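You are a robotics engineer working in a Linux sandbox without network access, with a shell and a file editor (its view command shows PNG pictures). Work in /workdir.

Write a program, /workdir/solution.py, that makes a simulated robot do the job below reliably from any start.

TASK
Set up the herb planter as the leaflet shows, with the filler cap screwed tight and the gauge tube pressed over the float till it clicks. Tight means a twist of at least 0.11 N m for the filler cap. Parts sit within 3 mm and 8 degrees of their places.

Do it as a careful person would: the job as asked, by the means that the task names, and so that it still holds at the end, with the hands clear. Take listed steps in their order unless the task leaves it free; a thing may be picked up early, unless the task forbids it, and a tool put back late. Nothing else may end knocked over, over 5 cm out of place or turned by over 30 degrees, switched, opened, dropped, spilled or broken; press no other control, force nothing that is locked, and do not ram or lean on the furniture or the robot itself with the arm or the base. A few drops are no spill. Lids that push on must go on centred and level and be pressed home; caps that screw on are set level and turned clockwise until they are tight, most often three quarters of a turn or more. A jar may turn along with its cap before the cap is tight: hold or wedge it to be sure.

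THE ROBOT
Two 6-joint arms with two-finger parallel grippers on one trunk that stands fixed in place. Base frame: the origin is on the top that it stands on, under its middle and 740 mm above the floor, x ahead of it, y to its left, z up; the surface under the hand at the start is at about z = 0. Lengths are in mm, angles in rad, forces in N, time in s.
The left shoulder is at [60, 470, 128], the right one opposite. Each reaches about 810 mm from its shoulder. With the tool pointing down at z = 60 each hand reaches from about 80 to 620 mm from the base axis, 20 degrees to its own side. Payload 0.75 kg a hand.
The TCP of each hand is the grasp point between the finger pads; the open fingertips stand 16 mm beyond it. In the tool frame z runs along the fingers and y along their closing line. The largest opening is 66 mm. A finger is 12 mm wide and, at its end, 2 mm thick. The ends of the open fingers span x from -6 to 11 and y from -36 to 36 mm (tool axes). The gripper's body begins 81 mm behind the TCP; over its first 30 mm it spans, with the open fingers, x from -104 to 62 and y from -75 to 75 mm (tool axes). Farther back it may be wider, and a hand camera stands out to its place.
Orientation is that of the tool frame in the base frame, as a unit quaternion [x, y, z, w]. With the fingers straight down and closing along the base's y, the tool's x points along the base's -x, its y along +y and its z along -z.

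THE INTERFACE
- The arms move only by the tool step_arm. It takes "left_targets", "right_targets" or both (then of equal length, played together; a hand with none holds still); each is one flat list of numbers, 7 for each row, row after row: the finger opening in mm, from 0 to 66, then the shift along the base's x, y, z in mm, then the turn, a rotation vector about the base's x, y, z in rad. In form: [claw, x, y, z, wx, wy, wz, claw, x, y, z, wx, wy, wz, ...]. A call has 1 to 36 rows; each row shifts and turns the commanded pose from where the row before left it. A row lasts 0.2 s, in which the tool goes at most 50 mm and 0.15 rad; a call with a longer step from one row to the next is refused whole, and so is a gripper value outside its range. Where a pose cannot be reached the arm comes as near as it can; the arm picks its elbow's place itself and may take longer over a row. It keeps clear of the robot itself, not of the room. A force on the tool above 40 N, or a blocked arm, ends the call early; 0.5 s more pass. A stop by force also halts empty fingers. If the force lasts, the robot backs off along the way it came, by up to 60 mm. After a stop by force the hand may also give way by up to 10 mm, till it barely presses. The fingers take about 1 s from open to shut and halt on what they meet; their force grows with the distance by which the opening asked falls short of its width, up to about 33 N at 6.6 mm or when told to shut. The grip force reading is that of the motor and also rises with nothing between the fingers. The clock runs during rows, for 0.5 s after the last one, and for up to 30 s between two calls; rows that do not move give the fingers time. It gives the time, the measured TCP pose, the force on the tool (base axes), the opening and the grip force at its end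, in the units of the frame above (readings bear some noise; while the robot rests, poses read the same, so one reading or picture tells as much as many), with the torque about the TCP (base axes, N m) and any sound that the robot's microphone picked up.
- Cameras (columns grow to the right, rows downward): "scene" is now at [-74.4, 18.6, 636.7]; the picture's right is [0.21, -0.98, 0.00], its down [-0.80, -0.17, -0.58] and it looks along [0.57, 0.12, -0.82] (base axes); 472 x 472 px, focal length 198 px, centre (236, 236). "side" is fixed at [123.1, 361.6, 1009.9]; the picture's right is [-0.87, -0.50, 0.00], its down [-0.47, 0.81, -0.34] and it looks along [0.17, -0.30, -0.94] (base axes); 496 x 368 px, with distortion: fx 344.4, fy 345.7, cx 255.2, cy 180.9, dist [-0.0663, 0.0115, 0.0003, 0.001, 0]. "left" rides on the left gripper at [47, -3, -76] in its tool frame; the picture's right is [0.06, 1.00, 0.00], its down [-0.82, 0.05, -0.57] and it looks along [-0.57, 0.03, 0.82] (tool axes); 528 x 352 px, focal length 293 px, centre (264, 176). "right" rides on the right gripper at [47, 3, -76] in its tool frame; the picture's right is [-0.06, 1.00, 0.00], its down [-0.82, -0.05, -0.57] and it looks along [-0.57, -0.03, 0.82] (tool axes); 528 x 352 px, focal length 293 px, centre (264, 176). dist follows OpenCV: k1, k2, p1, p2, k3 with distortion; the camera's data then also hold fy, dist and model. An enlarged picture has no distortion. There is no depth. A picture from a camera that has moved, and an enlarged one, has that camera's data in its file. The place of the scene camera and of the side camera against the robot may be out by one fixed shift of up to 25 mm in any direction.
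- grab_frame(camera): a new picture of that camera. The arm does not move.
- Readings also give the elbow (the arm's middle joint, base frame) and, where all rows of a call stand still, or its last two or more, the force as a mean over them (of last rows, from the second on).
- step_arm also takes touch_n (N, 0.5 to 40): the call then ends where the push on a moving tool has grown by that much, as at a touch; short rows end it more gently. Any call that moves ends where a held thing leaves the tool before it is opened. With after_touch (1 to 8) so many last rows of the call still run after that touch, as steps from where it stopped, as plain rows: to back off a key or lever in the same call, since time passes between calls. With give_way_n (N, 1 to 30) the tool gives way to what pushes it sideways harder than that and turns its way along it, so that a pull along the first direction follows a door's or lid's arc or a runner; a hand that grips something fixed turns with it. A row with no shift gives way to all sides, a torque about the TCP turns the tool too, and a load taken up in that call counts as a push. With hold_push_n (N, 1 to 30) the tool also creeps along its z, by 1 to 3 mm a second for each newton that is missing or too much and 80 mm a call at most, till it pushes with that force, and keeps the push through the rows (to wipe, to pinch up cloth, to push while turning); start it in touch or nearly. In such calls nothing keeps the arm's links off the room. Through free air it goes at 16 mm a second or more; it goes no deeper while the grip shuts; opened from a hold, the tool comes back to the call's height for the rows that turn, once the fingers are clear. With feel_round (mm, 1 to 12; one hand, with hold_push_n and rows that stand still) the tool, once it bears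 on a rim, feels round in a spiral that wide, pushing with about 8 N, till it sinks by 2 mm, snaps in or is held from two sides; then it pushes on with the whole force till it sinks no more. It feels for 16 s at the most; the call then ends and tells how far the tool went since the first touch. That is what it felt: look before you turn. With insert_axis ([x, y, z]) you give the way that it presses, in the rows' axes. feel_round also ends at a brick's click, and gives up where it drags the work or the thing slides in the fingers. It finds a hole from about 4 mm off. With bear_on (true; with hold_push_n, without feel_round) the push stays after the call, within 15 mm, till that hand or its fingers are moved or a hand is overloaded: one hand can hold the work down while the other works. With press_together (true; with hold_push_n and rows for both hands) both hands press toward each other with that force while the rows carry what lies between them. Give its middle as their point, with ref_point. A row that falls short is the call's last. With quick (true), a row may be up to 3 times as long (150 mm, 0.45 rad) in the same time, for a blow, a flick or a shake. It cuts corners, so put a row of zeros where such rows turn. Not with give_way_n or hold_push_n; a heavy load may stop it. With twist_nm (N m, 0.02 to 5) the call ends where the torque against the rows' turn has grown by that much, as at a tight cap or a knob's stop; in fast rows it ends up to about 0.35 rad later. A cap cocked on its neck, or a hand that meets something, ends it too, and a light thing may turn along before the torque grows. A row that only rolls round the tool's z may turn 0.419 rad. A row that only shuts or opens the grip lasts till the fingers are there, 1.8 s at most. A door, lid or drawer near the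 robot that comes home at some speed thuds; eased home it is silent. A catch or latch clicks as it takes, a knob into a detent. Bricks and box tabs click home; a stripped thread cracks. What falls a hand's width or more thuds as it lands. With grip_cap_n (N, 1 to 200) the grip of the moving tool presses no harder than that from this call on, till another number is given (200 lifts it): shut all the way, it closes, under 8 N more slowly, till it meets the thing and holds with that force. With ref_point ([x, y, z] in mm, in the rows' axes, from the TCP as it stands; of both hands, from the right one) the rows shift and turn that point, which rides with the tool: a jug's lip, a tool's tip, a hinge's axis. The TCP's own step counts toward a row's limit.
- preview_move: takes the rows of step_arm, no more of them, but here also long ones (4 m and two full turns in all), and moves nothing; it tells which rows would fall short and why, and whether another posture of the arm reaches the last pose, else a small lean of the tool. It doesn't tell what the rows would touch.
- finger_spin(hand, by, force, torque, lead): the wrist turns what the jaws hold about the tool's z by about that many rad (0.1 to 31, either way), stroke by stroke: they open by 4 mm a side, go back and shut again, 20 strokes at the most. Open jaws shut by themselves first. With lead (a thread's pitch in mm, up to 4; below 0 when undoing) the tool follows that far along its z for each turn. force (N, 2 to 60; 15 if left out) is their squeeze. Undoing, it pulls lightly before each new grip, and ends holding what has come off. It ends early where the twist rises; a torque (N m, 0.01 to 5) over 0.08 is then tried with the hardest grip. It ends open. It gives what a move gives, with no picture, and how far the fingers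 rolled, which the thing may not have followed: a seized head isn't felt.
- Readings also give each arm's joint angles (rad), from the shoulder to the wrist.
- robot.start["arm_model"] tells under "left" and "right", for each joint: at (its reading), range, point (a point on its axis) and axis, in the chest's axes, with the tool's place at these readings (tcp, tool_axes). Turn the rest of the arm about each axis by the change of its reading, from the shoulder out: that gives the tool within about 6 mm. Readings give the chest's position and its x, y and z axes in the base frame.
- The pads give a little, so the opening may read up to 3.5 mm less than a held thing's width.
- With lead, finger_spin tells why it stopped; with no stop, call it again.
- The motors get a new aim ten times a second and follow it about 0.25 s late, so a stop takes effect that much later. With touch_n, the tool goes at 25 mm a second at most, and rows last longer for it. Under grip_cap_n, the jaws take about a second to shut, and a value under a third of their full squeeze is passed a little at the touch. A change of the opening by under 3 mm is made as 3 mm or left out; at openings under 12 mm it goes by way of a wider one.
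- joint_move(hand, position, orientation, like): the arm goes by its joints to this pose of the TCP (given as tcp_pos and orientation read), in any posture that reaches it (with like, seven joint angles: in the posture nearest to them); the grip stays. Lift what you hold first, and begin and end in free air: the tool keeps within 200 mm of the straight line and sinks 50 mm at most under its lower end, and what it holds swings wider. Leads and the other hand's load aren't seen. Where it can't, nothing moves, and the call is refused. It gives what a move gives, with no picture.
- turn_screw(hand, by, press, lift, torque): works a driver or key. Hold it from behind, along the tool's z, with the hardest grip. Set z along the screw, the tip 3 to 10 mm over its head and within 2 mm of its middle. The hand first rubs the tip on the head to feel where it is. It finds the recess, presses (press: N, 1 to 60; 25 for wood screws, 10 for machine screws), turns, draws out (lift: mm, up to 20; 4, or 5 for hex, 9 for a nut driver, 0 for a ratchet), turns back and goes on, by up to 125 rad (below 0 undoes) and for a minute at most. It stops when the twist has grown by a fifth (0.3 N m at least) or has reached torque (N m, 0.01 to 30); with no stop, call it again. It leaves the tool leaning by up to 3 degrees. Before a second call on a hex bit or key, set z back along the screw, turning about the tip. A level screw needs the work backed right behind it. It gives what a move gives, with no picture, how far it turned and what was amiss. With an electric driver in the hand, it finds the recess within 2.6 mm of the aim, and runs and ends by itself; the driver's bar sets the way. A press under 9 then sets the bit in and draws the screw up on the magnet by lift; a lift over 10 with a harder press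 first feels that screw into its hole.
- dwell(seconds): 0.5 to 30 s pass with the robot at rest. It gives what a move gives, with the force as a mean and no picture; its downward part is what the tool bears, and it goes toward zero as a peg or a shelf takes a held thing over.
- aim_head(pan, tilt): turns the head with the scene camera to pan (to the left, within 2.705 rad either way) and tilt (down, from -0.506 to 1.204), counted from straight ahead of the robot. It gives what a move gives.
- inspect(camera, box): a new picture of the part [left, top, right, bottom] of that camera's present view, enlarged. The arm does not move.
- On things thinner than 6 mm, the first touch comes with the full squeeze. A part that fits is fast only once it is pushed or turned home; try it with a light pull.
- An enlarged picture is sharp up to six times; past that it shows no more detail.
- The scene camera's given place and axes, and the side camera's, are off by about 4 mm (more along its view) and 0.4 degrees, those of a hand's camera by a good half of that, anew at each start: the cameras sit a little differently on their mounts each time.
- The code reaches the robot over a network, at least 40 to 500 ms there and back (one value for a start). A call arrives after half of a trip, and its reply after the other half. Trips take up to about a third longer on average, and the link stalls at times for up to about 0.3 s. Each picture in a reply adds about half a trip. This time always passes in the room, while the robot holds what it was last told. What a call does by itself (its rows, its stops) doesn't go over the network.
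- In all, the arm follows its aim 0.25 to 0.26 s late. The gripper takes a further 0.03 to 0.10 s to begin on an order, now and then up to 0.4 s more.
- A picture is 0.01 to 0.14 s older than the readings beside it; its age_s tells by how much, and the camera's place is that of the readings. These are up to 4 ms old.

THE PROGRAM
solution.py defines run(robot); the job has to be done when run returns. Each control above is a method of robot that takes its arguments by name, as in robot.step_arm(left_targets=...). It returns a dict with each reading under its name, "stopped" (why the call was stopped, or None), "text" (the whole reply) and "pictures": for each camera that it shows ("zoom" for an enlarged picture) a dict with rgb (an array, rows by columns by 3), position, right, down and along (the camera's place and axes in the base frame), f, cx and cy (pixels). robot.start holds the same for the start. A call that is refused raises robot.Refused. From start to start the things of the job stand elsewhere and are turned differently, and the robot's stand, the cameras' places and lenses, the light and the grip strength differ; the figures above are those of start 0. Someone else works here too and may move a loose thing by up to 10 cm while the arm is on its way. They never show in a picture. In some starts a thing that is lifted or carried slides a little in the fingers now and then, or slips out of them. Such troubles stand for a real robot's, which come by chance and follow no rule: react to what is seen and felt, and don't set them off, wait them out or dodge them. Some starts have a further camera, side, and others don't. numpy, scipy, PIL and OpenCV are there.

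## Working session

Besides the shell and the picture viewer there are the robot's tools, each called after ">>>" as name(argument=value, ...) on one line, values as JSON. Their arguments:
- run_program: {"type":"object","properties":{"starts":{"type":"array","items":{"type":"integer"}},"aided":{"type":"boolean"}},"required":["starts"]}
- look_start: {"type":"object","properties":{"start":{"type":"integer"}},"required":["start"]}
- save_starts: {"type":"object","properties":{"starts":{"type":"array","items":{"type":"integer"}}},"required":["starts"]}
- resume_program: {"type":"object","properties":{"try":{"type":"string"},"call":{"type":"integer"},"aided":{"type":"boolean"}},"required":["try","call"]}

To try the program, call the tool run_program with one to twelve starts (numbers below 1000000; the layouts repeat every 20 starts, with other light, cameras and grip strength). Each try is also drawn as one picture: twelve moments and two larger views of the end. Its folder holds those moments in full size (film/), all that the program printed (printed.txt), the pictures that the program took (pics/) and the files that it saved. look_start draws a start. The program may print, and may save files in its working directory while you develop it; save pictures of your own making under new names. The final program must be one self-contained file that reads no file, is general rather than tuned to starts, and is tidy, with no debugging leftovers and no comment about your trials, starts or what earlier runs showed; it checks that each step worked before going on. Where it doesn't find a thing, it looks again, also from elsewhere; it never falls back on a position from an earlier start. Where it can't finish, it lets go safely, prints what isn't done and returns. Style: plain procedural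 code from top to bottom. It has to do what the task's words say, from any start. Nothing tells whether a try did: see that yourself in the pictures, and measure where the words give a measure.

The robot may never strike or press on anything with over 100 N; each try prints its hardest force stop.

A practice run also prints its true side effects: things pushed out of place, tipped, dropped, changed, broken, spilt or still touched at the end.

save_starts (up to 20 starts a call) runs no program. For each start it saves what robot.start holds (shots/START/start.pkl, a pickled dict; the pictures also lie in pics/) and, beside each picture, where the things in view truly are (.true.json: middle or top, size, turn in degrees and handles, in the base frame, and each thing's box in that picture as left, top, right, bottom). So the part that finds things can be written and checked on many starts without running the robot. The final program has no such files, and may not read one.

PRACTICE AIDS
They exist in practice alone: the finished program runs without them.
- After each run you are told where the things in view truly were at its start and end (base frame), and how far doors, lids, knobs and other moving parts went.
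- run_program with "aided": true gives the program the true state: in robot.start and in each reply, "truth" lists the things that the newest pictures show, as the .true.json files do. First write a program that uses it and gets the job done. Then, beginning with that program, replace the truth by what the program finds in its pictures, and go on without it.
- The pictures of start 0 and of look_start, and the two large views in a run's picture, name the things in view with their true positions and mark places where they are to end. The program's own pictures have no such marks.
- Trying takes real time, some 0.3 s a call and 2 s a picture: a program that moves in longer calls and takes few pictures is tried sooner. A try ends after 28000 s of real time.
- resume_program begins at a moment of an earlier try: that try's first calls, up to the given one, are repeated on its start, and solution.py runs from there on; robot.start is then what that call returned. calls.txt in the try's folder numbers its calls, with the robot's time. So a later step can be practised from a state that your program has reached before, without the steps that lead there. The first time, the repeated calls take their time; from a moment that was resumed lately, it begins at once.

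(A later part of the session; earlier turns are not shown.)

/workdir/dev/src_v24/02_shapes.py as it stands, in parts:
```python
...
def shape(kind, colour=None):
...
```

```bash
cd /workdir; cat dev/src/01_head.py dev/src/06_find.py
```

```text
"""Sets up the herb planter as its leaflet shows: cap, pots, markers, cloches, float, gauge tube.

Every thing has a small shape model whose outline is fitted to the pictures. One Kalman filter
holds the poses of the things and the errors of the arms and cameras. Lengths are in mm, angles
in rad, and poses are 4 x 4 matrices; a thing's origin is the middle of its foot.
"""
from functools import lru_cache

import cv2
import numpy as np
from scipy.spatial import ConvexHull

HANDS = ("left", "right")
UP = np.array([0.0, 0.0, 1.0])

# The leaflet, in the planter's axes: x runs toward the two necks, y toward the marker slots.
COLOURS = ("orange", "blue", "yellow")
STEPS = ("cap", "orange pot", "blue pot", "yellow pot", "orange marker", "blue marker", "yellow marker",
         "cloche 1", "cloche 2", "cloche 3", "float", "tube")
BAYS = (-105.0, -35.0, 35.0)
HOLE_Y, SLOT_Y = -16.0, 37.0
NECK, COLLAR = (110.0, -26.0), (110.0, 29.0)
DECK, SLOT_TOP, NECK_TOP, COLLAR_TOP = 56.0, 70.0, 66.0, 64.0
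TRAY_FLOOR = 5.0
LEAD, STROKE, TWIST = 3.0, 1.5, 0.17

# For each kind: radius and height, and the share of its outline that a picture needs to show.
# For the parts also: width and force of the grip, height of the fingertips on the part, and the
# heights of its foot where it clears its place, where it passes the rim and where it comes to rest.
KINDS = {
    "planter": dict(radius=155, height=70, need=0.56),
    "leaflet": dict(radius=250, height=265, need=0.4),
    "cap": dict(radius=16, height=16.3, need=0.44, width=32, force=200, hold=4, entry=66, rim=66, rest=62.4),
    "pot": dict(radius=24.5, height=60, need=0.5, width=49, force=11, hold=36, entry=56, rim=56, rest=22),
    "marker": dict(radius=19, height=80, need=0.55, width=5.5, force=200, hold=62, entry=70, rim=70, rest=56),
    "cloche": dict(radius=28.5, height=64, need=0.42, width=15, force=15, hold=53, entry=82, rim=68, rest=56),
    "float": dict(radius=8, height=59, need=0.36, width=12, force=11, hold=44, entry=64, rim=57, rest=44),
    "tube": dict(radius=11, height=66, need=0.26, width=22, force=15, hold=49, entry=103, rim=64, rest=57),
}
# The slants at which a fallen part comes to lie, where that is not just on its side.
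FALLS = {"cap": (), "pot": (1.36,), "cloche": (1.57, 2.3)}
VAGUE = {"cloche": 4.0, "tube": 1.5, "cap": 2.0}
FOOTPRINTS = {"planter": ((0, 0), (145, 56)), "leaflet": ((400, 0), (400, 210))}

# The arms: joints in use, half the dead band that friction gives each, its sag, and its give for 1 N mm.
JOINTS = [0, 1, 3, 4, 5, 6]
DEAD_BAND = np.array([1.5, 11.0, 6.0, 2.5, 3.5, 2.0]) * 1e-3
SAG = np.array([0.0, 12.0, 8.0, 10.0, 10.0, 0.0]) * 1e-3
GIVE = np.array([4.0, 3.5, 3.6, 8.0, 8.0, 8.0]) * 1e-6
OPEN, FINGERTIP = 66.0, 16.0
PAD = np.array([0.5, 0.0, 11.0])


class Trouble(Exception):
    """A step did not work out."""


# ---------------------------------------------------------------- geometry

def turn(vector):
    return cv2.Rodrigues(np.array(vector, float))[0]


def pose(place, axes=np.eye(3)):
    frame = np.eye(4)
    frame[:3, :3], frame[:3, 3] = axes, place
    return frame


def upright(place, yaw):
    return pose(place, turn(yaw * UP))


def inverse(frame):
    return pose(-frame[:3, 3] @ frame[:3, :3], frame[:3, :3].T)


def apply(frame, points):
    return np.asarray(points, float) @ frame[:3, :3].T + frame[:3, 3]


def shifted(frame, shift):
    return pose(frame[:3, 3] + shift, frame[:3, :3])


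def nudged(frame, step):
    """The pose shifted by step[:3] and turned about its own origin by step[3:]."""
    return pose(frame[:3, 3] + step[:3], turn(step[3:]) @ frame[:3, :3])


def gap(target, frame):
    """The step that nudges frame onto target."""
    axes = target[:3, :3] @ frame[:3, :3].T
    spin = (axes - axes.T)[[2, 0, 1], [1, 2, 0]] / 2
    if np.trace(axes) < 2.9999:
        spin = cv2.Rodrigues(axes)[0].ravel()
    return np.concatenate([target[:3, 3] - frame[:3, 3], spin])


def length(vector):
    return np.linalg.norm(vector, axis=-1)


def wrap(angle):
    return (angle + np.pi) % (2 * np.pi) - np.pi


def heading(vector):
    return np.arctan2(vector[1], vector[0])


def lean(frame):
    return np.arccos(np.clip(frame[2, 2], -1, 1))


def lying(frame):
    return lean(frame) > 0.8


# ---------------------------------------------------------------- finding things

def known_parts(world):
    return [thing for thing in world["things"].values() if "hold" in thing and thing["pose"] is not None]


def middle_of(world, thing):
    return apply(thing_pose(world, thing), UP * thing["height"] / 2)


def balance(world, view, fit):
    """Takes a camera's colour cast and brightness from the planter's white deck."""
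    spots = np.array([(x, y, DECK) for x in range(-135, 90, 5) for y in (-48, 16)], float)
    colours = sample(view["rgb"].astype(np.float32), pixels(view, apply(fit["frame"], spots))[None])[0]
    world["white"][view["camera"]] = np.percentile(colours, 65, axis=0).astype(np.float32) / [165, 160, 150]
    view["cues"].clear()


def see(world, view, thing, slack=0.0):
    """Updates what is known from a thing's outline in a picture; tells whether it showed there."""
    camera = view["camera"]
    fit = fit_near(world, view, thing, slack)
    thing["glimpsed"] = bool(fit) and not fit["far"] and fit["support"] > thing["need"] / 2
    if not borne_out(thing, fit):
        return False
    if thing["kind"] == "planter" and camera not in world["white"]:
        balance(world, view, fit)
    if absorb(world, camera, thing, fit, np.inf if thing["kind"] == "gripper" else 30):
        return True
    if not borne_out(thing, fit, clearly=True):
        return False
    moved = length(gap(camera_pose(world, camera) @ fit["frame"], thing_pose(world, thing)) * [1, 1, 1, 50, 50, 50])
    moved = np.clip(moved, 1, 1.5 if thing["kind"] == "planter" and camera in HANDS else 5)
    freedom = [1, 1, 1, 0.02, 0.02, 0.02] if thing["on"] else [1, 1, 0, 0, 0, 0.01]
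    loosen(world, thing["slots"], moved * np.array(freedom))
    if camera in HANDS:
        loosen(world, world["arms"][camera]["slots"][OFFSET], [0.003] * 6)
    fit = fit_near(world, view, thing, slack)
    return borne_out(thing, fit) and absorb(world, camera, thing, fit, 60)


def free_of_things(world, thing, places):
    """How much room a thing would have at each of these places on the table."""
    room = np.full(len(places), 1e3)
    for other in world["things"].values():
        if other is not thing and other["pose"] is not None and other["on"] is None:
            local = apply(inverse(thing_pose(world, other)), places)[:, :2]
            middle, half = FOOTPRINTS.get(other["kind"], (0, 0))
            distance = length(np.maximum(np.abs(local - middle) - half, 0))
            room = np.minimum(room, distance - (0 if other["kind"] in FOOTPRINTS else other["radius"]))
    return room


def scan(world, thing, tile, level, slant):
    """The best fits of a thing that rests in a picture's area, at about this level and slant."""
    view, middle, reach = tile
    eye = camera_pose(world, view["camera"])
    yaws = {"planter": range(0, 360, 9), "leaflet": range(-12, 13, 4), "marker": range(0, 180, 15)}
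    yaws = range(0, 360, 10 if slant > 1 else 45) if slant else yaws.get(thing["kind"], [0])
    rests = [tipped(thing, yaw, slant) for yaw in np.radians(yaws)]
    if thing["kind"] == "planter" and thing["pose"] is not None:
        rests = [rest for rest in rests if rest[:3, 0] @ thing["pose"][:3, 0] > 0.7]
    step = 8.0 if thing["kind"] in FOOTPRINTS else 2.0
    cell = grid(np.eye(3)[:2], 25 * step, step)
    tried = []
    for place in grid(np.eye(3)[:2], reach + 25 * step, 50 * step) + [*middle[:2], level]:
        inside = (np.abs((place + cell)[:, :2] - middle[:2]) < reach).all(1)
        shifts = cell[inside & (free_of_things(world, thing, place + cell) > 3)]
        for rest in rests if len(shifts) else ():
            tried += slide(world, view, thing, inverse(eye) @ shifted(rest, place), shifts @ eye[:3, :3], step)
    axes = np.kron(np.eye(2), eye[:3, :3])
    prior = axes.T @ np.diag([3 * step, 3 * step, 8, *[0.15 if slant else 0.015] * 2, 0.2]) ** 2 @ axes
    screens = screens_for(world, view["camera"], thing)
    reaches = (2.0 * step, 2.0 * step, 1.5 * step, step, 0.6 * step, 1.5, 0.8)
    fits = [fit_outline(world, view, thing, frame, prior, screens, reaches)
            for score, frame in sorted(tried, key=lambda pair: -pair[0])[:8] if score > 0.1]
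    fits = sorted((fit for fit in fits if borne_out(thing, fit)), key=lambda fit: -fit["count"] * fit["support"])
    apart = [fit for fit in fits if length(gap(fit["frame"], fits[0]["frame"])[:3]) > 5 * step]
    return [(fit, view, slant) for fit in fits[:1] + apart[:1]]


def confirm(world, thing, fit, cameras):
    """How much of a thing's outline a fit and close-ups from further cameras bear out; 0 if too little."""
    good, shown = fit["count"], fit["count"] / fit["support"]
    for camera in cameras:
        view = take_view(world, camera, middle_of(world, thing), 70)
        frame = inverse(camera_pose(world, camera)) @ thing_pose(world, thing)
        shown += sum(len(points) for _, points, _ in outline(view, thing, frame, screens_for(world, camera, thing)))
        fit = fit_near(world, view, thing)
        if fit and (not borne_out(thing, fit) or absorb(world, camera, thing, fit, 60)):
            good += fit["count"]
    return good ** 2 / shown * (good / shown > thing["need"] + 0.09 * ("hold" in thing))


def find(world, thing, tiles, level=None):
    """Searches pictures, each given with the middle and reach of its area, for a thing that stands
    upright at a level. With no level given, it may also lean or lie, on the table or on a tray."""
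    slants, vague = (0,), {"planter": 0.1, "leaflet": 3.0}.get(thing["kind"], 1.0)
    if level is None:
        slants, vague, level = (0, 0.2, *thing["falls"]), 4.0, TRAY_FLOOR / 2
    fits = [found for slant in slants for tile in tiles for found in scan(world, thing, tile, level, slant)]
    outcomes = [(0, thing["pose"], world["state"], world["cov"])]
    for fit, view, slant in fits:
        world["state"], world["cov"] = (values.copy() for values in outcomes[0][2:])
        frame = camera_pose(world, view["camera"]) @ fit["frame"]
        rest = tipped(thing, heading(frame[:3, 0]), slant)
        frame = pose([*frame[:2, 3], level + rest[2, 3]], (frame if slant else rest)[:3, :3])
        doubt = 15.0 if slant else vague
        assume(world, thing, None, frame, [30, 30, 0.5 * doubt, 0.01 * doubt, 0.01 * doubt, 0.1])
        if see(world, view, thing) if thing["kind"] == "planter" else absorb(world, view["camera"], thing, fit):
            score = confirm(world, thing, fit, {other["camera"] for other, _, _ in tiles} - {view["camera"]})
            outcomes.append((score * (0.8 if slant else 1), frame, world["state"], world["cov"]))
    score, thing["pose"], world["state"], world["cov"] = max(outcomes, key=lambda outcome: outcome[0])
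    return score > 0


def scene_tiles(world, middles, reach):
    return [(take_view(world, "scene", [*middle[:2], 35], 1.3 * reach), np.array(middle), reach) for middle in middles]


def survey(world):
    """Finds the planter, the leaflet and the parts with the scene camera."""
    things = world["things"]
    for hand in HANDS:
        park(world, hand)
    if not find(world, things["planter"], scene_tiles(world, [(350, 80)], 260), 0):
        search(world, things["planter"])
    middle = thing_pose(world, things["planter"])[:2, 3]
    see(world, take_view(world, "scene", middle_of(world, things["planter"]), 170), things["planter"])
    find(world, things["leaflet"], [(take_view(world, "scene", [580, middle[1], 130], 380), [550, middle[1]], 190)], 0)
    tiles = scene_tiles(world, [(350, middle[1] + side) for side in (-420, -260, 240, 400)], 148)
    for thing in things.values():
        if "hold" in thing:
            find(world, thing, tiles, TRAY_FLOOR)
    world["tray spots"] = np.array([middle_of(world, thing) for thing in known_parts(world)])


def sight_pose(world, hand, eye, point, roll):
    """The tool pose that puts the hand's camera at eye, with the point in front of the fingertips."""
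    ray = (point - eye) / length(point - eye)
    axes = turn(roll * ray) @ tool_axes(heading(ray), np.arccos(-ray[2]) - 0.3)
    return within_reach(world["arms"][hand], pose(eye - axes @ world["arms"][hand]["mount"][:3, 3], axes))


def look_about(world, hand):
    """Fits all that stands in the hand's whole picture, and gives that picture."""
    view = take_view(world, hand)
    see(world, view, world["things"]["planter"], 0 if hand in world["white"] else 50)
    for thing in known_parts(world) if hand in world["white"] else ():
        if length(middle_of(world, thing) - tool_pose(world, hand)[:3, 3]) < 330:
            see(world, view, thing)
    return view


def calibrate(world, hand):
    """Learns an arm's errors by looking at the planter and the parts from several postures,
    and its camera's mount from the fingers, which alone stay sharp in the mean of these pictures."""
    shoulder, views = world["arms"][hand]["shoulder"], []
    planter = middle_of(world, world["things"]["planter"])
    parts = [middle_of(world, thing) for thing in known_parts(world)]
    tray = np.mean(sorted(parts + [planter], key=lambda place: length(place - shoulder))[:5], 0)
    for point, short, height, roll in ((planter, 200, 360, 0), (planter, 130, 330, 1.3), (planter, 190, 300, -1.3),
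                                       (tray, 60, 310, -1.3), (tray, 100, 290, 0), (tray, 30, 310, 1.3)):
        inward = (shoulder - point)[:2]
        eye = np.append(point[:2] + inward / length(inward) * max(short, length(inward) - 500), height)
        line(world, hand, sight_pose(world, hand, eye, point, roll))
        views.append(look_about(world, hand))
    park(world, hand)
    views.append(look_about(world, hand))
    see(world, dict(views[0], rgb=np.mean([view["rgb"] for view in views], 0), cues={}), gripper(world, hand))


def look_at(world, camera, thing, slack=0.0):
    radius = max(thing["radius"], thing["height"] / 2) + 18 + slack
    return see(world, take_view(world, camera, middle_of(world, thing), radius), thing, slack)


def look_all_round(world, thing, cameras=("scene", *HANDS)):
    """Looks at a thing at rest, and at the planter if it is on it; tells how many cameras saw it."""
    if thing["on"]:
        look_at(world, "scene", world["things"]["planter"], 8)
    seen = 0
    for camera in cameras:
        view = take_view(world, camera, middle_of(world, thing), 70)
        if thing["on"]:
            see(world, view, world["things"]["planter"])
        seen += see(world, view, thing)
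    return seen


def search(world, thing):
    """Looks for a thing anew: at its place, then area by area with the scene camera and a free hand."""
    level, reach = (0, 260) if thing["kind"] == "planter" else (None, 148)
    last = np.array([350, 80]) if thing["pose"] is None else middle_of(world, thing)[:2]
    areas = [(x, y) for y in (450, 225, 0, -225, -400) for x in (230, 450)]
    areas.sort(key=lambda area: length(last - area))
    free = [hand for hand in HANDS if not held_by(world, hand)]
    for hand in free:
        park(world, hand)
    if thing["kind"] != "planter":
        assume(world, thing, "planter", seat_of(thing)["pose"], [4, 4, 3, 0.1, 0.1, 0.05])
        if look_all_round(world, thing) > 1:
            return
        assume(world, thing, None, upright([*last, 0], 0), np.zeros(6))
    elif find(world, thing, scene_tiles(world, [last], reach), level):
        return
    for x, y in [last, *areas]:
        tiles = scene_tiles(world, [(x, y)], reach)
        hand = free[0] if y > 0 else free[-1]
        eye = np.array([max(x - 60, 200), y, 300])
        travel(world, hand, aloft(world, hand, sight_pose(world, hand, eye, np.array([max(x, 230), y, 0]), 0)))
        found = find(world, thing, tiles + [(take_view(world, hand), np.array([x, y]), reach)], level)
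        park(world, hand)
        if found:
            return
    raise Trouble(f"the {thing['name']} is not to be seen")
```

```bash
cd /workdir && cat dev/src/08_handle.py
```

```text
# ---------------------------------------------------------------- picking and placing

def other_hand(hand):
    return HANDS[hand == "left"]


def holds(world, hand, thing):
    return -4 < world["arms"][hand]["opening"] - thing["gripped"] < 2.5


def check_grip(world, hand, thing):
    if not holds(world, hand, thing):
        raise Trouble("it is not in the fingers")


def grasp(world, hand, thing, grip):
    """Goes to a thing, looking at it on the way down, and shuts the fingers on it."""
    arm = world["arms"][hand]
    park(world, other_hand(hand))
    arm["grip"], thing["gripped"] = OPEN, grip_width(thing, grip)
    thing["grips"].append(thing_pose(world, thing) @ grip)
    travel(world, hand, backed_off(thing_pose(world, thing) @ grip, 55))
    for distance, within in ((27, 2.5), (0, 1.5), (0, 1.3)):
        if not look_at(world, hand, thing, 8 if distance else 2) and (distance or not thing["glimpsed"]):
            raise Trouble("it is not where it was")
        arm["grip"] = min(thing["gripped"] + thing["leeway"], OPEN)
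        settle(world, hand, backed_off(thing_pose(world, thing) @ grip, distance), within=within)
    held = inverse(tool_pose(world, hand)) @ thing_pose(world, thing)
    held[1, 3] -= apply(held, apply(grip, PAD) * UP)[1]
    thing.setdefault("came from", dict(on=None, holder=thing["in_holder"], pose=thing_pose(world, thing)))
    set_grip(world, hand, 0, thing["force"])
    check_grip(world, hand, thing)
    assume(world, thing, hand, held, [0.8, 0.8, 0.6, 0.015, 0.02, 0.015])
    thing["in_holder"] = False


def lift(world, hand, thing):
    thing["turned"] = 0.0
    line(world, hand, shifted(tool_pose(world, hand), 30 * UP), pace=8)
    check_grip(world, hand, thing)
    look_at(world, hand, thing)


def may_have_slid(world, thing, slide, swing):
    """Adds the doubt of a thing sliding between the pads and swinging about them."""
    swinging = np.append(np.cross([0, 1, 0], own_pose(world, thing)[:3, 3] - PAD), [0, 1, 0])
    loosen(world, thing["slots"], np.c_[slide * np.eye(6)[:, [0, 2]], swing * swinging])


def may_have_touched(world, hand, distance):
    """Adds the doubt of the light planter having moved, and of the arm having bent, at a touch."""
    loosen(world, world["things"]["planter"]["slots"], distance * np.array([1, 1, 0, 0, 0, 0.007]))
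    loosen(world, world["arms"][hand]["slots"][PLAY], [0.002] * 6)


def watch(world, hand, thing, seat, cameras):
    """Looks at a held thing over its seat; tells whether the seat is still where it was."""
    planter, there, held = world["things"]["planter"], seat["on"] is None, False
    check_grip(world, hand, thing)
    may_have_slid(world, thing, 0.3, 0.01)
    for camera in cameras:
        there |= bool(seat["on"]) and camera != hand and look_at(world, camera, planter, 8)
        view = take_view(world, camera, thing_pose(world, thing)[:3, 3] + 15 * UP, 60 if camera == hand else 70)
        there |= bool(seat["on"]) and see(world, view, planter)
        held |= see(world, view, thing, 0 if camera == hand else 3)
    if not held:
        may_have_slid(world, thing, 3, 0.1)
        for camera in cameras:
            look_at(world, camera, thing)
    return there


def over_seat(world, thing, seat):
    """How far a thing's foot is beside a seat, and how far above it."""
    off = thing_pose(world, thing)[:3, 3] - seat_pose(world, seat)[:3, 3]
    return length(off[:2]), off[2]


def seated(world, thing, seat):
    beside, above = over_seat(world, thing, seat)
    deep_enough = min(0.65 * (thing["rim"] - thing["rest"]), 3.5) if seat["on"] else 7
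    level_enough = 0.22 if seat["on"] and thing["kind"] == "tube" else 0.13
    askew = abs(lean(thing_pose(world, thing)) - lean(seat["pose"]))
    return thing["fast"] or (beside < 5 and above < deep_enough and askew < level_enough)


def feel_for(world, hand, thing, seat):
    """Feels round for the opening with a thing that bears on its rim, and looks where it has got to."""
    relax(world, hand)
    play(world, hand, [], hold_push_n=4, feel_round=4, insert_axis=[0, 0, -1])
    may_have_touched(world, hand, 2.0)
    may_have_slid(world, thing, 2.0, 0.03 + lean(thing_pose(world, thing)))
    watch(world, hand, thing, seat, ["scene", other_hand(hand), hand])


def place(world, hand, thing, seat):
    """Brings a held thing over a seat and lowers it; tells whether it has come to rest there."""
    cost, yaw = best_turn(world, hand, thing, inverse(own_pose(world, thing)), seat)
    if cost == np.inf:
        raise Trouble("the hand can't set it down as it is held")
    rise, others = rise_of(thing, seat), ["scene", other_hand(hand)]
    rim = thing["rim"] - thing["rest"] if seat["on"] else rise

    def over(height):
        return shifted(seat_pose(world, seat, yaw), height * UP) @ inverse(own_pose(world, thing))

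    def hover(height):
        settle(world, hand, over(height), own_pose(world, thing)[:3, 3], 1.5)
        return watch(world, hand, thing, seat, [hand]) or watch(world, hand, thing, seat, others)

    travel(world, hand, aloft(world, hand, over(rise + 14)))
    if seat["on"] and not any(look_at(world, camera, world["things"]["planter"], 8) for camera in others):
        search(world, world["things"]["planter"])
        return False
    line(world, hand, over(rise + 14))
    if not watch(world, hand, thing, seat, others + [hand]) or (rise > rim and not hover(rise + 6)):
        return False
    for _ in range(4):
        if not hover(max(rim, min(rise, 20)) + 6):
            return False
        if seat["on"] and thing["kind"] == "cap" and np.pi - lean(own_pose(world, thing)) > 0.08:
            raise Trouble("it sits askew in the fingers")
        for height in [rim - 5, -1] if rim > 6 else [-1]:
            line(world, hand, over(height), pace=4, trust=0)
            if over_seat(world, thing, seat)[1] > rim - 1.5:
                break
        may_have_touched(world, hand, 0.7)
        watch(world, hand, thing, seat, [other_hand(hand), hand])
        if not seated(world, thing, seat):
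            watch(world, hand, thing, seat, others)
        if rim and not seated(world, thing, seat) and over_seat(world, thing, seat)[0] < 2.5:
            feel_for(world, hand, thing, seat)
        if seated(world, thing, seat):
            return True
        relax(world, hand)
        back = max(rim + 6 - over_seat(world, thing, seat)[1], 6)
        line(world, hand, shifted(tool_pose(world, hand), back * UP), pace=8)
    hover(rise + 14)
    return False


def release(world, hand, thing, seat):
    """Opens the fingers, backs off and looks how the thing has come to rest."""
    frame = thing_pose(world, thing)
    if seat["on"]:
        frame = inverse(thing_pose(world, world["things"]["planter"])) @ frame
    foot = seat["pose"][:3, 3] if seat["on"] else [*frame[:2, 3], TRAY_FLOOR * seat["holder"]]
    relax(world, hand)
    set_grip(world, hand, world["arms"][hand]["opening"] + 12)
    if lying(frame):
        assume(world, thing, None, frame, [5, 5, 4, 0.1, 0.1, 0.1])
    else:
        doubt = [1.5, 1.5, 2, 0.03, 0.03, 0.03] if seat["on"] else [2, 2, 0.7, 0.008, 0.008, 0.03]
        assume(world, thing, seat["on"], upright(foot, heading(frame[:3, 0])), doubt)
    thing["in_holder"] = seat["holder"]
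    line(world, hand, backed_off(tool_pose(world, hand), 50), pace=12)
    set_grip(world, hand, OPEN)
    may_have_touched(world, hand, 0.7)
    if not look_all_round(world, thing, (hand, other_hand(hand), "scene") if seat["on"] else (hand,)):
        raise Trouble("it did not stay where it was set")


def straighten(world, hand, marker, seat, grip):
    """Rights a marker that leans in its slot, by shutting the fingers gently where it ought to stand."""
    yaw = np.pi * np.round(heading(own_pose(world, marker)[:3, 0]) / np.pi)
    set_grip(world, hand, marker["gripped"] + 22)
    settle(world, hand, seat_pose(world, seat, yaw) @ grip, within=1.3)
    set_grip(world, hand, 0, 6)
    assume(world, marker, hand, inverse(grip), np.zeros(6))
    release(world, hand, marker, seat)


def screw_tight(world, hand, cap, seat):
    """Turns the cap clockwise, stroke by stroke, till the twist tells that it is tight."""
    arm, planter = world["arms"][hand], world["things"]["planter"]
    relax(world, hand)
    grip = grip_pose(cap, heading(-(inverse(thing_pose(world, planter)) @ tool_pose(world, hand))[:3, 0]), 0)
    assume(world, cap, "planter", seat["pose"], [1, 1, 3, 0.02, 0.02, 0])
    for _ in range(16):
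        stopped = command(world, "finger_spin", hand=hand, by=STROKE, force=15, torque=TWIST, lead=LEAD)
        tight = "torque asked for" in str(stopped)
        cap["turned"] += world["reply"]["fingers rolled"]
        cap["fast"] = tight and cap["turned"] > 1.5 * np.pi
        if tight and not cap["fast"]:
            command(world, "finger_spin", hand=hand, by=-cap["turned"] - STROKE, force=15, lead=-LEAD)
            cap["turned"] = 0.0
        seat["pose"][2, 3] = max(cap["rest"] - LEAD * cap["turned"] / (2 * np.pi), DECK + 1)
        let_be(arm)
        arm["grip"] = cap["width"] + 16
        may_have_touched(world, hand, 1.5)
        for camera in ("scene", other_hand(hand)):
            look_at(world, camera, planter, 10)
        if stopped:
            return
        settle(world, hand, seat_pose(world, seat) @ grip, within=1.5)


def press_home(world, hand, tube, seat):
    """Presses the tube down, righting it and pressing harder each time, till it clicks."""
    arm = world["arms"][hand]
    relax(world, hand)
    set_grip(world, hand, 0)
    for force in (4, 4, 10, 16, 21, 25, 28, 30, 30, 30, 30, 30):
        if tube["fast"]:
            return
        may_have_touched(world, hand, 0.7)
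        watch(world, hand, tube, seat, [other_hand(hand), hand])
        frame = thing_pose(world, tube)
        righted = nudged(frame, np.append([0, 0, 0], np.cross(frame[:3, 2], UP))) @ inverse(own_pose(world, tube))
        push = np.clip(arm["push"] + force - world["reply"][hand + "_wrist_force"][2], force / 2, arm["push"] + 9)
        drive(world, hand, [arm["goal"] + joints_for(world, hand, righted) - arm["joints"]], push)


def done(world, thing):
    """Whether a part sits in its place. A cloche is judged by its knob, which shows better than its glass."""
    if thing["kind"] in ("cap", "tube"):
        return thing["fast"]
    if thing["on"] != "planter":
        return False
    if thing["kind"] == "cloche":
        knob = (thing["hold"] + 5) * UP
        return length(apply(own_pose(world, thing), knob) - apply(seat_of(thing)["pose"], knob)) < 5
    return seated(world, thing, seat_of(thing))


def carry(world, thing):
    """One carry of a part: to its place, or to the table where the other hand takes over."""
    hand, grip, seat = plan_route(world, thing, seat_of(thing))
    grasp(world, hand, thing, grip)
    if not seated(world, thing, seat) or thing["turned"] > 6 * np.pi:
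        lift(world, hand, thing)
        if not any(place(world, hand, thing, seat) for _ in range(8)):
            raise Trouble("it does not go down into its place")
    if seat["on"] and thing["kind"] == "cap":
        screw_tight(world, hand, thing, seat)
    if seat["on"] and thing["kind"] == "tube":
        press_home(world, hand, thing, seat)
    release(world, hand, thing, seat)
    for _ in range(3):
        if seat["on"] and thing["kind"] == "marker" and lean(thing_pose(world, thing)) > 0.04:
            straighten(world, hand, thing, seat, grip)


def lay_down(world, hand, thing):
    """Lowers a held thing onto the bare table, however it hangs in the fingers, and opens them."""
    spot = free_spot(world, thing)["pose"][:3, 3]
    frame = pose(spot, tool_axes(heading(spot - world["arms"][hand]["shoulder"]), 0.15))
    lowest = min(apply(frame @ own_pose(world, thing), part["corners"])[:, 2].min() for part in thing["pieces"])
    frame = shifted(frame, (max(-lowest, FINGERTIP) + 2) * UP)
    travel(world, hand, shifted(frame, 20 * UP))
    line(world, hand, frame, pace=4)
    set_grip(world, hand, OPEN)


def put_down(world, hand, thing):
    """Lets go of a held thing where it stands safely; failing that, lays it on the table."""
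    seat = seat_of(thing)
    resting = seated(world, thing, seat)
    if not resting:
        seat = thing["came from"] if thing["kind"] == "marker" else free_spot(world, thing)
        cost, _ = best_turn(world, hand, thing, inverse(own_pose(world, thing)), seat)
        resting = cost < np.inf and any(place(world, hand, thing, seat) for _ in range(4))
    if resting:
        release(world, hand, thing, seat)
    else:
        lay_down(world, hand, thing)


def free_hands(world):
    """Sets down what a hand still holds, and takes both hands aside."""
    for hand in HANDS:
        arm, thing = world["arms"][hand], held_by(world, hand)
        if thing and holds(world, hand, thing):
            put_down(world, hand, thing)
        if held_by(world, hand):
            assume(world, thing, None, upright([*middle_of(world, thing)[:2], 0], 0), [30, 30, 3, 0, 0, 0])
        if not arm["parked"]:
            set_grip(world, hand, arm["opening"] + 12)
            park(world, hand)


def install(world, thing):
    """Brings a part to its place; where a step fails, finds it anew and tries again."""
    lost = thing["pose"] is None or thing["on"] is not None
    for _ in range(10):
        try:
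            if lost:
                free_hands(world)
                if not thing["fast"]:
                    search(world, thing)
            if done(world, thing):
                return
            carry(world, thing)
            lost = False
        except Trouble as trouble:
            print(f"{thing['name']}: {trouble}")
            lost = True
    raise Trouble(f"the {thing['name']} does not get into its place")


def still_in_place(world, thing):
    """Looks whether a loose part that nothing covers still sits in its place."""
    if thing["kind"] not in ("marker", "cloche"):
        return True
    loosen(world, thing["slots"], [2, 2, 2, 0.05, 0.05, 0.03])
    return look_all_round(world, thing) > 0 and done(world, thing)


def run(robot):
    world = new_world(robot)
    parts = [world["things"][name] for name in STEPS]
    to_do = list(parts)
    try:
        survey(world)
        for hand in HANDS:
            calibrate(world, hand)
        for _ in range(3):
            while to_do:
                install(world, to_do[0])
                to_do.pop(0)
            free_hands(world)
            to_do = [part for part in parts if not still_in_place(world, part)]
            if not to_do:
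                return
    except Trouble as trouble:
        print(trouble)
    print("Not done:", ", ".join(part["name"] for part in to_do))
    try:
        free_hands(world)
    except Trouble as trouble:
        print("The hands are not clear:", trouble)
```

```bash
cd /workdir && ls runs/032_start243 runs/032_start243/film; cat dev/seq.py; cat dev/log.py; cat dev/evr.py
```

```text
runs/032_start243:
calls.txt
film
film.png
pics
printed.txt
solution.py

runs/032_start243/film:
00_0s.png
01_84s.png
02_142s.png
03_230s.png
04_379s.png
05_523s.png
06_899s.png
07_1180s.png
08_1473s.png
09_1862s.png
10_2199s.png
11_2720s.png
import sys, glob, cv2, numpy as np
ims=[]
for a in sys.argv[1:]:
    d,lo,hi,st=a.split(':'); f=[x for x in sorted(glob.glob('runs/0%s_start%s/pics/*.png'%tuple(d.split('_'))),key=lambda x:int(x.split('/')[-1].split('_')[0])) if int(lo)<=int(x.split('/')[-1].split('_')[0])<=int(hi)][::int(st)]
    for x in f:
        im=cv2.resize(cv2.imread(x),(240,180),interpolation=cv2.INTER_AREA); cv2.putText(im,d[-3:]+' '+x.split('/')[-1][:-4],(5,15),0,0.5,(0,0,255),2); ims.append(im)
while len(ims)%8: ims.append(ims[0]*0)
cv2.imwrite('/tmp/m.png',np.vstack([np.hstack(ims[i:i+8]) for i in range(0,len(ims),8)])); print(len(ims))


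# ---- dev only: logging
import pickle, traceback
class Logger:
    def __init__(s, robot):
        s.robot, s.start, s.Refused, s.log, s.truth = robot, robot.start, robot.Refused, [], []
    def __getattr__(s, name):
        def call(**k):
            try:
                r = getattr(s.robot, name)(**k)
            except s.robot.Refused as e:
                s.log.append((name, k, str(e))); note("\n%d REFUSED %s" % (len(s.log), e)); raise
            s.log.append((name, k, dict(r, pictures={c: {a: b for a, b in p.items() if a != "rgb"} for c, p in r.get("pictures", {}).items()})))
            s.truth = r.get("truth") or s.truth
            if "camera" in k: note("\n%d %s:" % (len(s.log), k["camera"][0]))
            elif r.get("heard") or r.get("stopped") or "feel_round" in k: note("\n%d !! %s %s %s" % (len(s.log), "feel" * ("feel_round" in k), r.get("heard") or "", (r.get("stopped") or "")[:70]))
            return r
        return call
TRACE = []
note = TRACE.append
LOG = []
FITS = []
def wrap_dev():
    g = globals(); osee, ofit, oseated, oprint = see, fit_outline, seated, print
    def fit2(*a, **k): FITS.append(ofit(*a, **k)); return FITS[-1]
    def see2(w, v, t, *a, **k):
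        FITS.clear(); f0 = inverse(camera_pose(w, v["camera"])) @ thing_pose(w, t); ok = osee(w, v, t, *a, **k); P = thing_pose(w, t); f1 = inverse(camera_pose(w, v["camera"])) @ P
        if any(FITS) or t["on"]:
            note(" %s%s %s %.1f" % ("" if ok else "NO ", t["name"].replace(" marker", "M").replace(" pot", "P").replace("planter", "pl"), "/".join("-" if f is None else "%.2f s%.0f" % (f["support"], f.get("surprise", -1)) for f in FITS), length(f1[:3, 3] - f0[:3, 3])))
            if "hold" in t and ok:
                note(" z%.1f l%.1f" % (P[2, 3], np.degrees(lean(P))))
                loc = apply(inverse(thing_pose(w, w["things"]["planter"])), P[:3, 3]) - seat_of(t)["pose"][:3, 3]
                if length(loc[:2]) < 50: note(" at(%.1f %.1f)" % tuple(loc[:2]))
                c = [x for x in LOG[0].truth if x["name"].endswith(t["kind"])]; m = middle_of(w, t)
                if c: x = min(c, key=lambda x: length(m - x["centre"])); note(" err(%.0f %.0f %.0f) t%s" % (*(m - x["centre"]), x.get("tilt")))
            note(" |")
        return ok
    def seated2(w, t, seat):
        ok = oseated(w, t, seat); o = over_seat(w, t, seat)
        if o[0] < 40: note("\n%d == %s %s %s beside %.1f above %.1f lean %.1f" % (len(LOG[0].log), t["name"], t["on"], "IN" if ok else "OUT", *o, np.degrees(lean(thing_pose(w, t)))))
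        return ok
    def tag(name):
        f = g[name]
        def call(w, *a):
            note("\n%d ## %s %s" % (len(LOG[0].log), name, " ".join(x if isinstance(x, str) else x.get("name", str(x.get("on"))) for x in a if isinstance(x, (str, dict))))); return f(w, *a)
        g[name] = call
    def print2(*a): note("\n%d >> %s" % (len(LOG[0].log), " ".join(map(str, a)))); oprint(*a)
    def dump(w, name, **more):
        w = dict(w, robot=None, reply=None, lens={c: dict(p, rgb=p["rgb"].shape) for c, p in w["lens"].items()}, things={n: dict(t, pieces=None) for n, t in w["things"].items()})
        pickle.dump(dict(world=w, truth=LOG[0].truth, **more), open("%s_%d.pkl" % (name, len(LOG[0].log)), "wb"))
    ofind, oroute = find, plan_route
    def find2(w, t, tiles, level=None):
        if level is None: dump(w, "find", name_=t["name"], tiles=[(dict(v, cues={}), m, r) for v, m, r in tiles], truths=[x[2].get("truth") for x in LOG[0].log[-4:] if not isinstance(x[2], str)])
        ok = ofind(w, t, tiles, level)
        if level is None: note(" FOUND %s l%.0f" % (middle_of(w, t).round(), np.degrees(lean(thing_pose(w, t)))) if ok else " not here")
        return ok
    def route2(w, t, seat):
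        try: return oroute(w, t, seat)
        except Trouble: dump(w, "route", name_=t["name"]); raise
    g.update(fit_outline=fit2, see=see2, seated=seated2, print=print2, find=find2, plan_route=route2)
    for name in ("grasp", "place", "release", "search", "press_home", "screw_tight"): tag(name)
job = run
def run(robot):
    L = Logger(robot); LOG.append(L); wrap_dev()
    try:
        job(L)
    except Exception:
        __import__('builtins').print(traceback.format_exc()[-700:])
    open("trace.txt", "w").write("".join(TRACE) + "\n")
    pickle.dump(dict(start=robot.start, log=L.log), open("log.pkl", "wb"))
"""evr.py GLOB.. [-v]: re-search test on dumped find_N.pkl (e.g. 25_171:50 or 25_*:*)"""
from tools import *
from multiprocessing import Pool
def load(f):
    D=pickle.load(open(f,'rb')); w=D['world']
    for n,t in w['things'].items():
        t.update(core.KINDS[t['kind']],pieces=core.shape(t['kind'],n.split()[0]))
        for k,v in dict(misses=[]).items(): t.setdefault(k,v)
    for p in w['lens'].values(): p['rgb']=np.zeros(p['rgb'])
    return D,w,w['things'][D['name_']]
def files(args):
    out=[]
    for a in args:
        r,c=a.split(':'); r,s=r.split('_'); out+=sorted(glob.glob('/workdir/runs/%03d_start%s/find_%s.pkl'%(int(r),s,c)),key=lambda f:(f.split('find_')[0],int(f.split('_')[-1][:-4])))
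    return out
C=[]; oc=core.confirm
def c2(w,t,fit,*a):
    F=[]; of=core.fit_near; core.fit_near=lambda *a,**k:(F.append(of(*a,**k)),F[-1])[1]
    s=oc(w,t,fit,*a); core.fit_near=of
    C.append((s,middle_of(w,t),lean(thing_pose(w,t)),[fit]+F,thing_pose(w,t))); return s
core.confirm=c2
def one(f):
    import time; t0=time.time()
    D,w,t=load(f); C.clear(); ok=core.find(w,t,D['tiles']); n=t['name']
    T=[x for L in D['truths']+[D['truth']] for x in L or [] if x['name'].endswith(t['kind']) and (n.split()[0] not in COLOURS or n.split()[0] in x['name'])]
    T=[x for x in T if not any(o is not t and o['kind']==t['kind'] and o['pose'] is not None and length(middle_of(w,o)-x['centre'])<15 for o in w['things'].values())]
    dist=lambda m:min([length(m-x['centre']) for x in T]+[999])
    inside=any(np.abs(np.array(x['centre'][:2])-D['tiles'][0][1]).max()<140 for x in T)
    fmt=lambda c:'%.0f %s l%.0f '%(c[0],c[1].round(),np.degrees(c[2]))+' '.join('%.2f/%d'%(x['support'],x['count']) if x else '-' for x in c[3])
    good=[c for c in C if dist(c[1])<9]; bad=[c for c in C if dist(c[1])>=9]; key=lambda c:(c[0],sum(x['count'] for x in c[3] if x))
    tag=('ok' if dist(middle_of(w,t))<9 else 'WRONG') if ok else 'MISS' if inside else 'none'
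    if tag=='ok' and abs(np.degrees(lean(thing_pose(w,t)))-(min(T,key=lambda x:length(middle_of(w,t)-x['centre'])).get('tilt') or 0))>12: tag='TILT'
    s='%s:%s %s %s t%s | true %s | false %s | %.0fs'%(f.split('/')[-2][1:].replace('start',''),f.split('_')[-1][:-4],n,tag,T[0].get('tilt') if T else '?',fmt(max(good,key=key)) if good else '-',fmt(max(bad,key=key)) if bad else '-',time.time()-t0)
    ims=[draw(w,v,[(t,inverse(camera_pose(w,v['camera']))@thing_pose(w,t))] if ok else [],1.3) for v,_,_ in D['tiles']] if '-v' in sys.argv else []
    return s,ims
if __name__=='__main__':
    ims=[]
    for s,im in Pool(2).imap(one,files([a for a in sys.argv[1:] if a[0]!='-'])):
        if '-q' not in sys.argv or ' ok ' not in s and ' none ' not in s: print(s,flush=True)
        ims+=im
    if ims: mont(ims,2,'/tmp/m.png')
```

View /workdir/runs/032_start243/film.png

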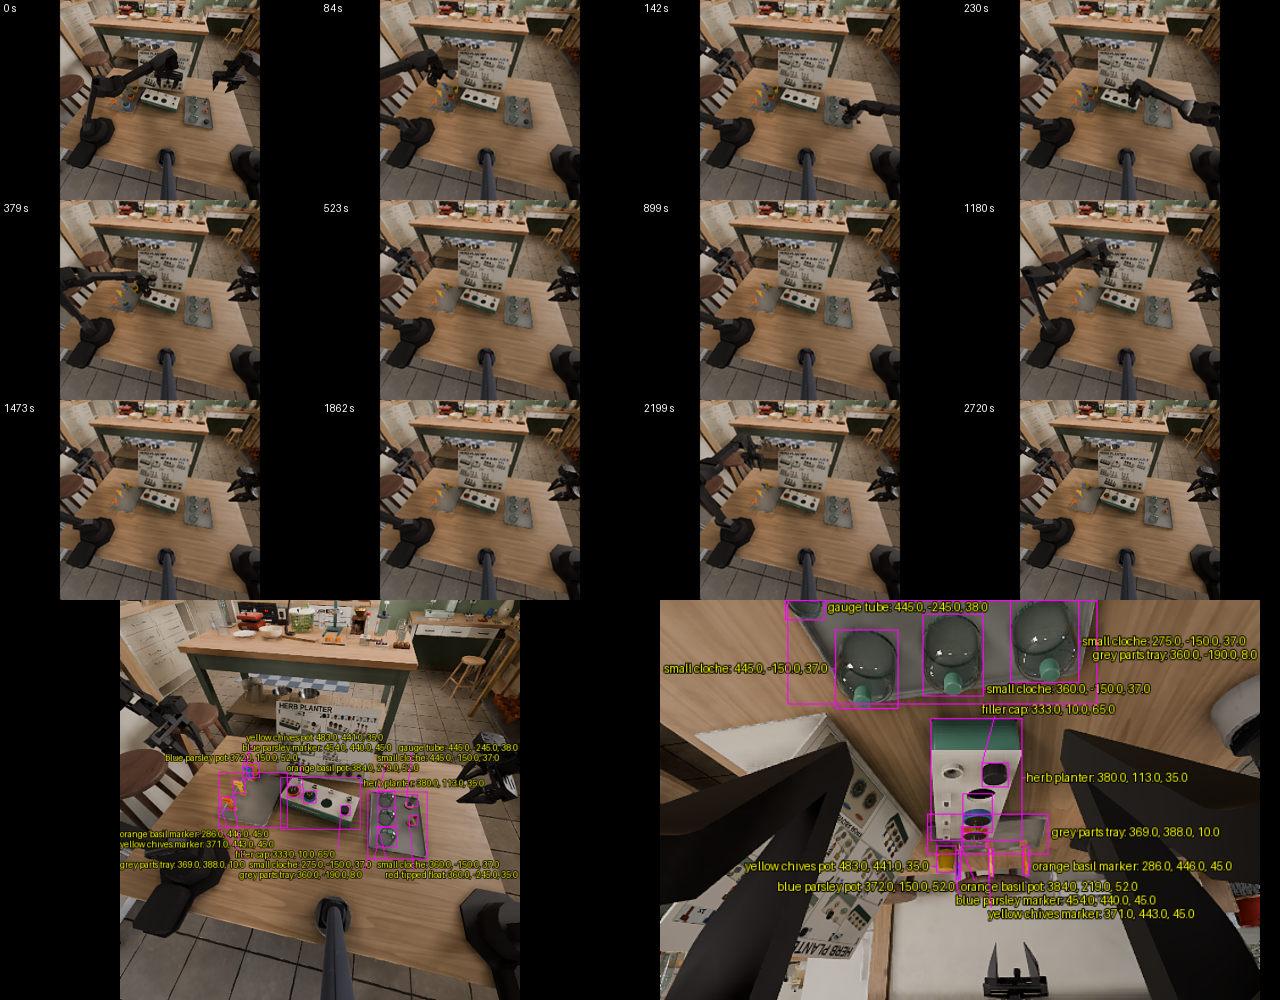

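```bash
cd /workdir && ls runs/032_start243/pics/*.png | sed 's/.*\///' | sort -n | tr '\n' ' ' | sed 's/.png//g' | cut -c1-2500; grep -n "left the tool" runs/032_start243/calls.txt | cut -c1-200; head -3 runs/032_start243/calls.txt | cut -c1-200
```

```text
000_left 000_right 000_scene 000_side 005_zoom 006_zoom 008_zoom 009_zoom 010_zoom 011_zoom 012_zoom 015_left 017_left 021_left 023_left 026_left 029_left 031_left 034_right 036_right 039_right 041_right 044_right 046_right 049_right 053_zoom 055_zoom 057_zoom 061_zoom 065_zoom 067_zoom 068_zoom 069_zoom 070_zoom 071_right 075_right 077_zoom 078_zoom 079_right 083_zoom 084_zoom 090_zoom 091_zoom 098_zoom 099_zoom 104_zoom 105_zoom 111_zoom 112_zoom 120_zoom 121_zoom 126_zoom 127_zoom 132_zoom 133_zoom 139_zoom 140_zoom 145_zoom 146_zoom 147_zoom 148_zoom 153_zoom 155_zoom 159_zoom 162_zoom 166_zoom 168_zoom 169_zoom 170_zoom 171_zoom 172_zoom 175_zoom 178_zoom 180_zoom 181_zoom 186_zoom 187_zoom 188_zoom 189_zoom 192_zoom 195_zoom 197_zoom 200_zoom 203_zoom 205_zoom 206_zoom 207_zoom 208_zoom 209_zoom 214_zoom 217_zoom 218_zoom 219_zoom 224_zoom 225_zoom 226_zoom 227_zoom 231_zoom 233_zoom 235_zoom 238_zoom 244_zoom 245_zoom 246_zoom 247_zoom 248_zoom 250_left 251_zoom 253_zoom 254_zoom 258_zoom 262_zoom 263_zoom 264_zoom 266_zoom 267_zoom 269_left 270_zoom 273_zoom 275_left 276_zoom 277_zoom 280_zoom 282_left 284_zoom 286_left 289_zoom 291_left 293_zoom 295_right 298_zoom 300_right 302_zoom 304_right 307_zoom 309_right 311_zoom 313_right 316_zoom 318_right 320_zoom 321_zoom 322_zoom 323_zoom 324_zoom 326_left 327_zoom 329_zoom 331_zoom 333_left 334_zoom 335_zoom 337_zoom 339_left 342_zoom 344_left 346_zoom 348_left 351_zoom 353_right 355_zoom 357_right 359_zoom 362_right 364_zoom 366_right 368_zoom 370_right 373_zoom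 375_right 377_zoom 378_zoom 379_zoom 380_zoom 381_zoom 384_left 385_zoom 386_zoom 388_zoom 390_left 391_zoom 393_zoom 396_left 398_zoom 400_left 402_zoom 404_left 407_zoom 409_right 411_zoom 413_right 415_zoom 417_right 420_zoom 422_right 424_zoom 426_right 428_zoom 430_right 433_zoom 434_zoom 435_zoom 436_zoom 437_zoom 439_left 440_zoom 441_zoom 443_zoom 445_left 446_zoom 447_zoom 449_zoom 451_left 454_zoom 456_left 458_zoom 460_left 462_zoom 464_right 466_zoom 468_right 471_zoom 473_right 475_zoom 477_right 479_zoom 481_right 483_zoom 485_right 488_zoom 489_zoom 490_zoom 491_zoom 492_zoom 494_left 495_zoom 497_zoom 499_left 500_zoom 501_zoom 503_zoom 505_left 507_zoom 509_left 512_zoom 514_left 516_zoom 518_right 520_zoom 522_right 524_zoom 526_right 528_zoom 530_right 533_zoom 535_right 537_zoom 539_right 541_zoom 542_zoom 543_zoom 544_zoom 545_zoom 547_left 548_zoom 550_zoom 552_left 553_zoom 554_zoom 557_zoom 559_left 561_zoom 563_left 5
1 5.9 s step_arm
2 11.2 s step_arm
3 11.7 s inspect
```

```bash
cd /workdir && rm -f /tmp/m.png; python3 - <<'E'
import cv2,numpy as np
names="231_zoom 235_zoom 238_zoom 248_zoom 250_left 251_zoom 253_zoom 254_zoom 258_zoom 267_zoom 269_left 270_zoom 273_zoom 275_left 276_zoom 277_zoom".split()
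ims=[]
for n in names:
    im=cv2.imread(f'runs/032_start243/pics/{n}.png'); h,w=im.shape[:2]
    c=np.zeros((352,470,3),np.uint8); s=min(470/w,352/h); im=cv2.resize(im,(int(w*s),int(h*s)),interpolation=cv2.INTER_AREA); c[:im.shape[0],:im.shape[1]]=im
    cv2.putText(c,n,(5,20),0,0.7,(0,0,255),2); ims.append(c)
cv2.imwrite('/tmp/m.png',np.vstack([np.hstack(ims[i:i+4]) for i in range(0,16,4)]))
E
```

```text
(no output)
```

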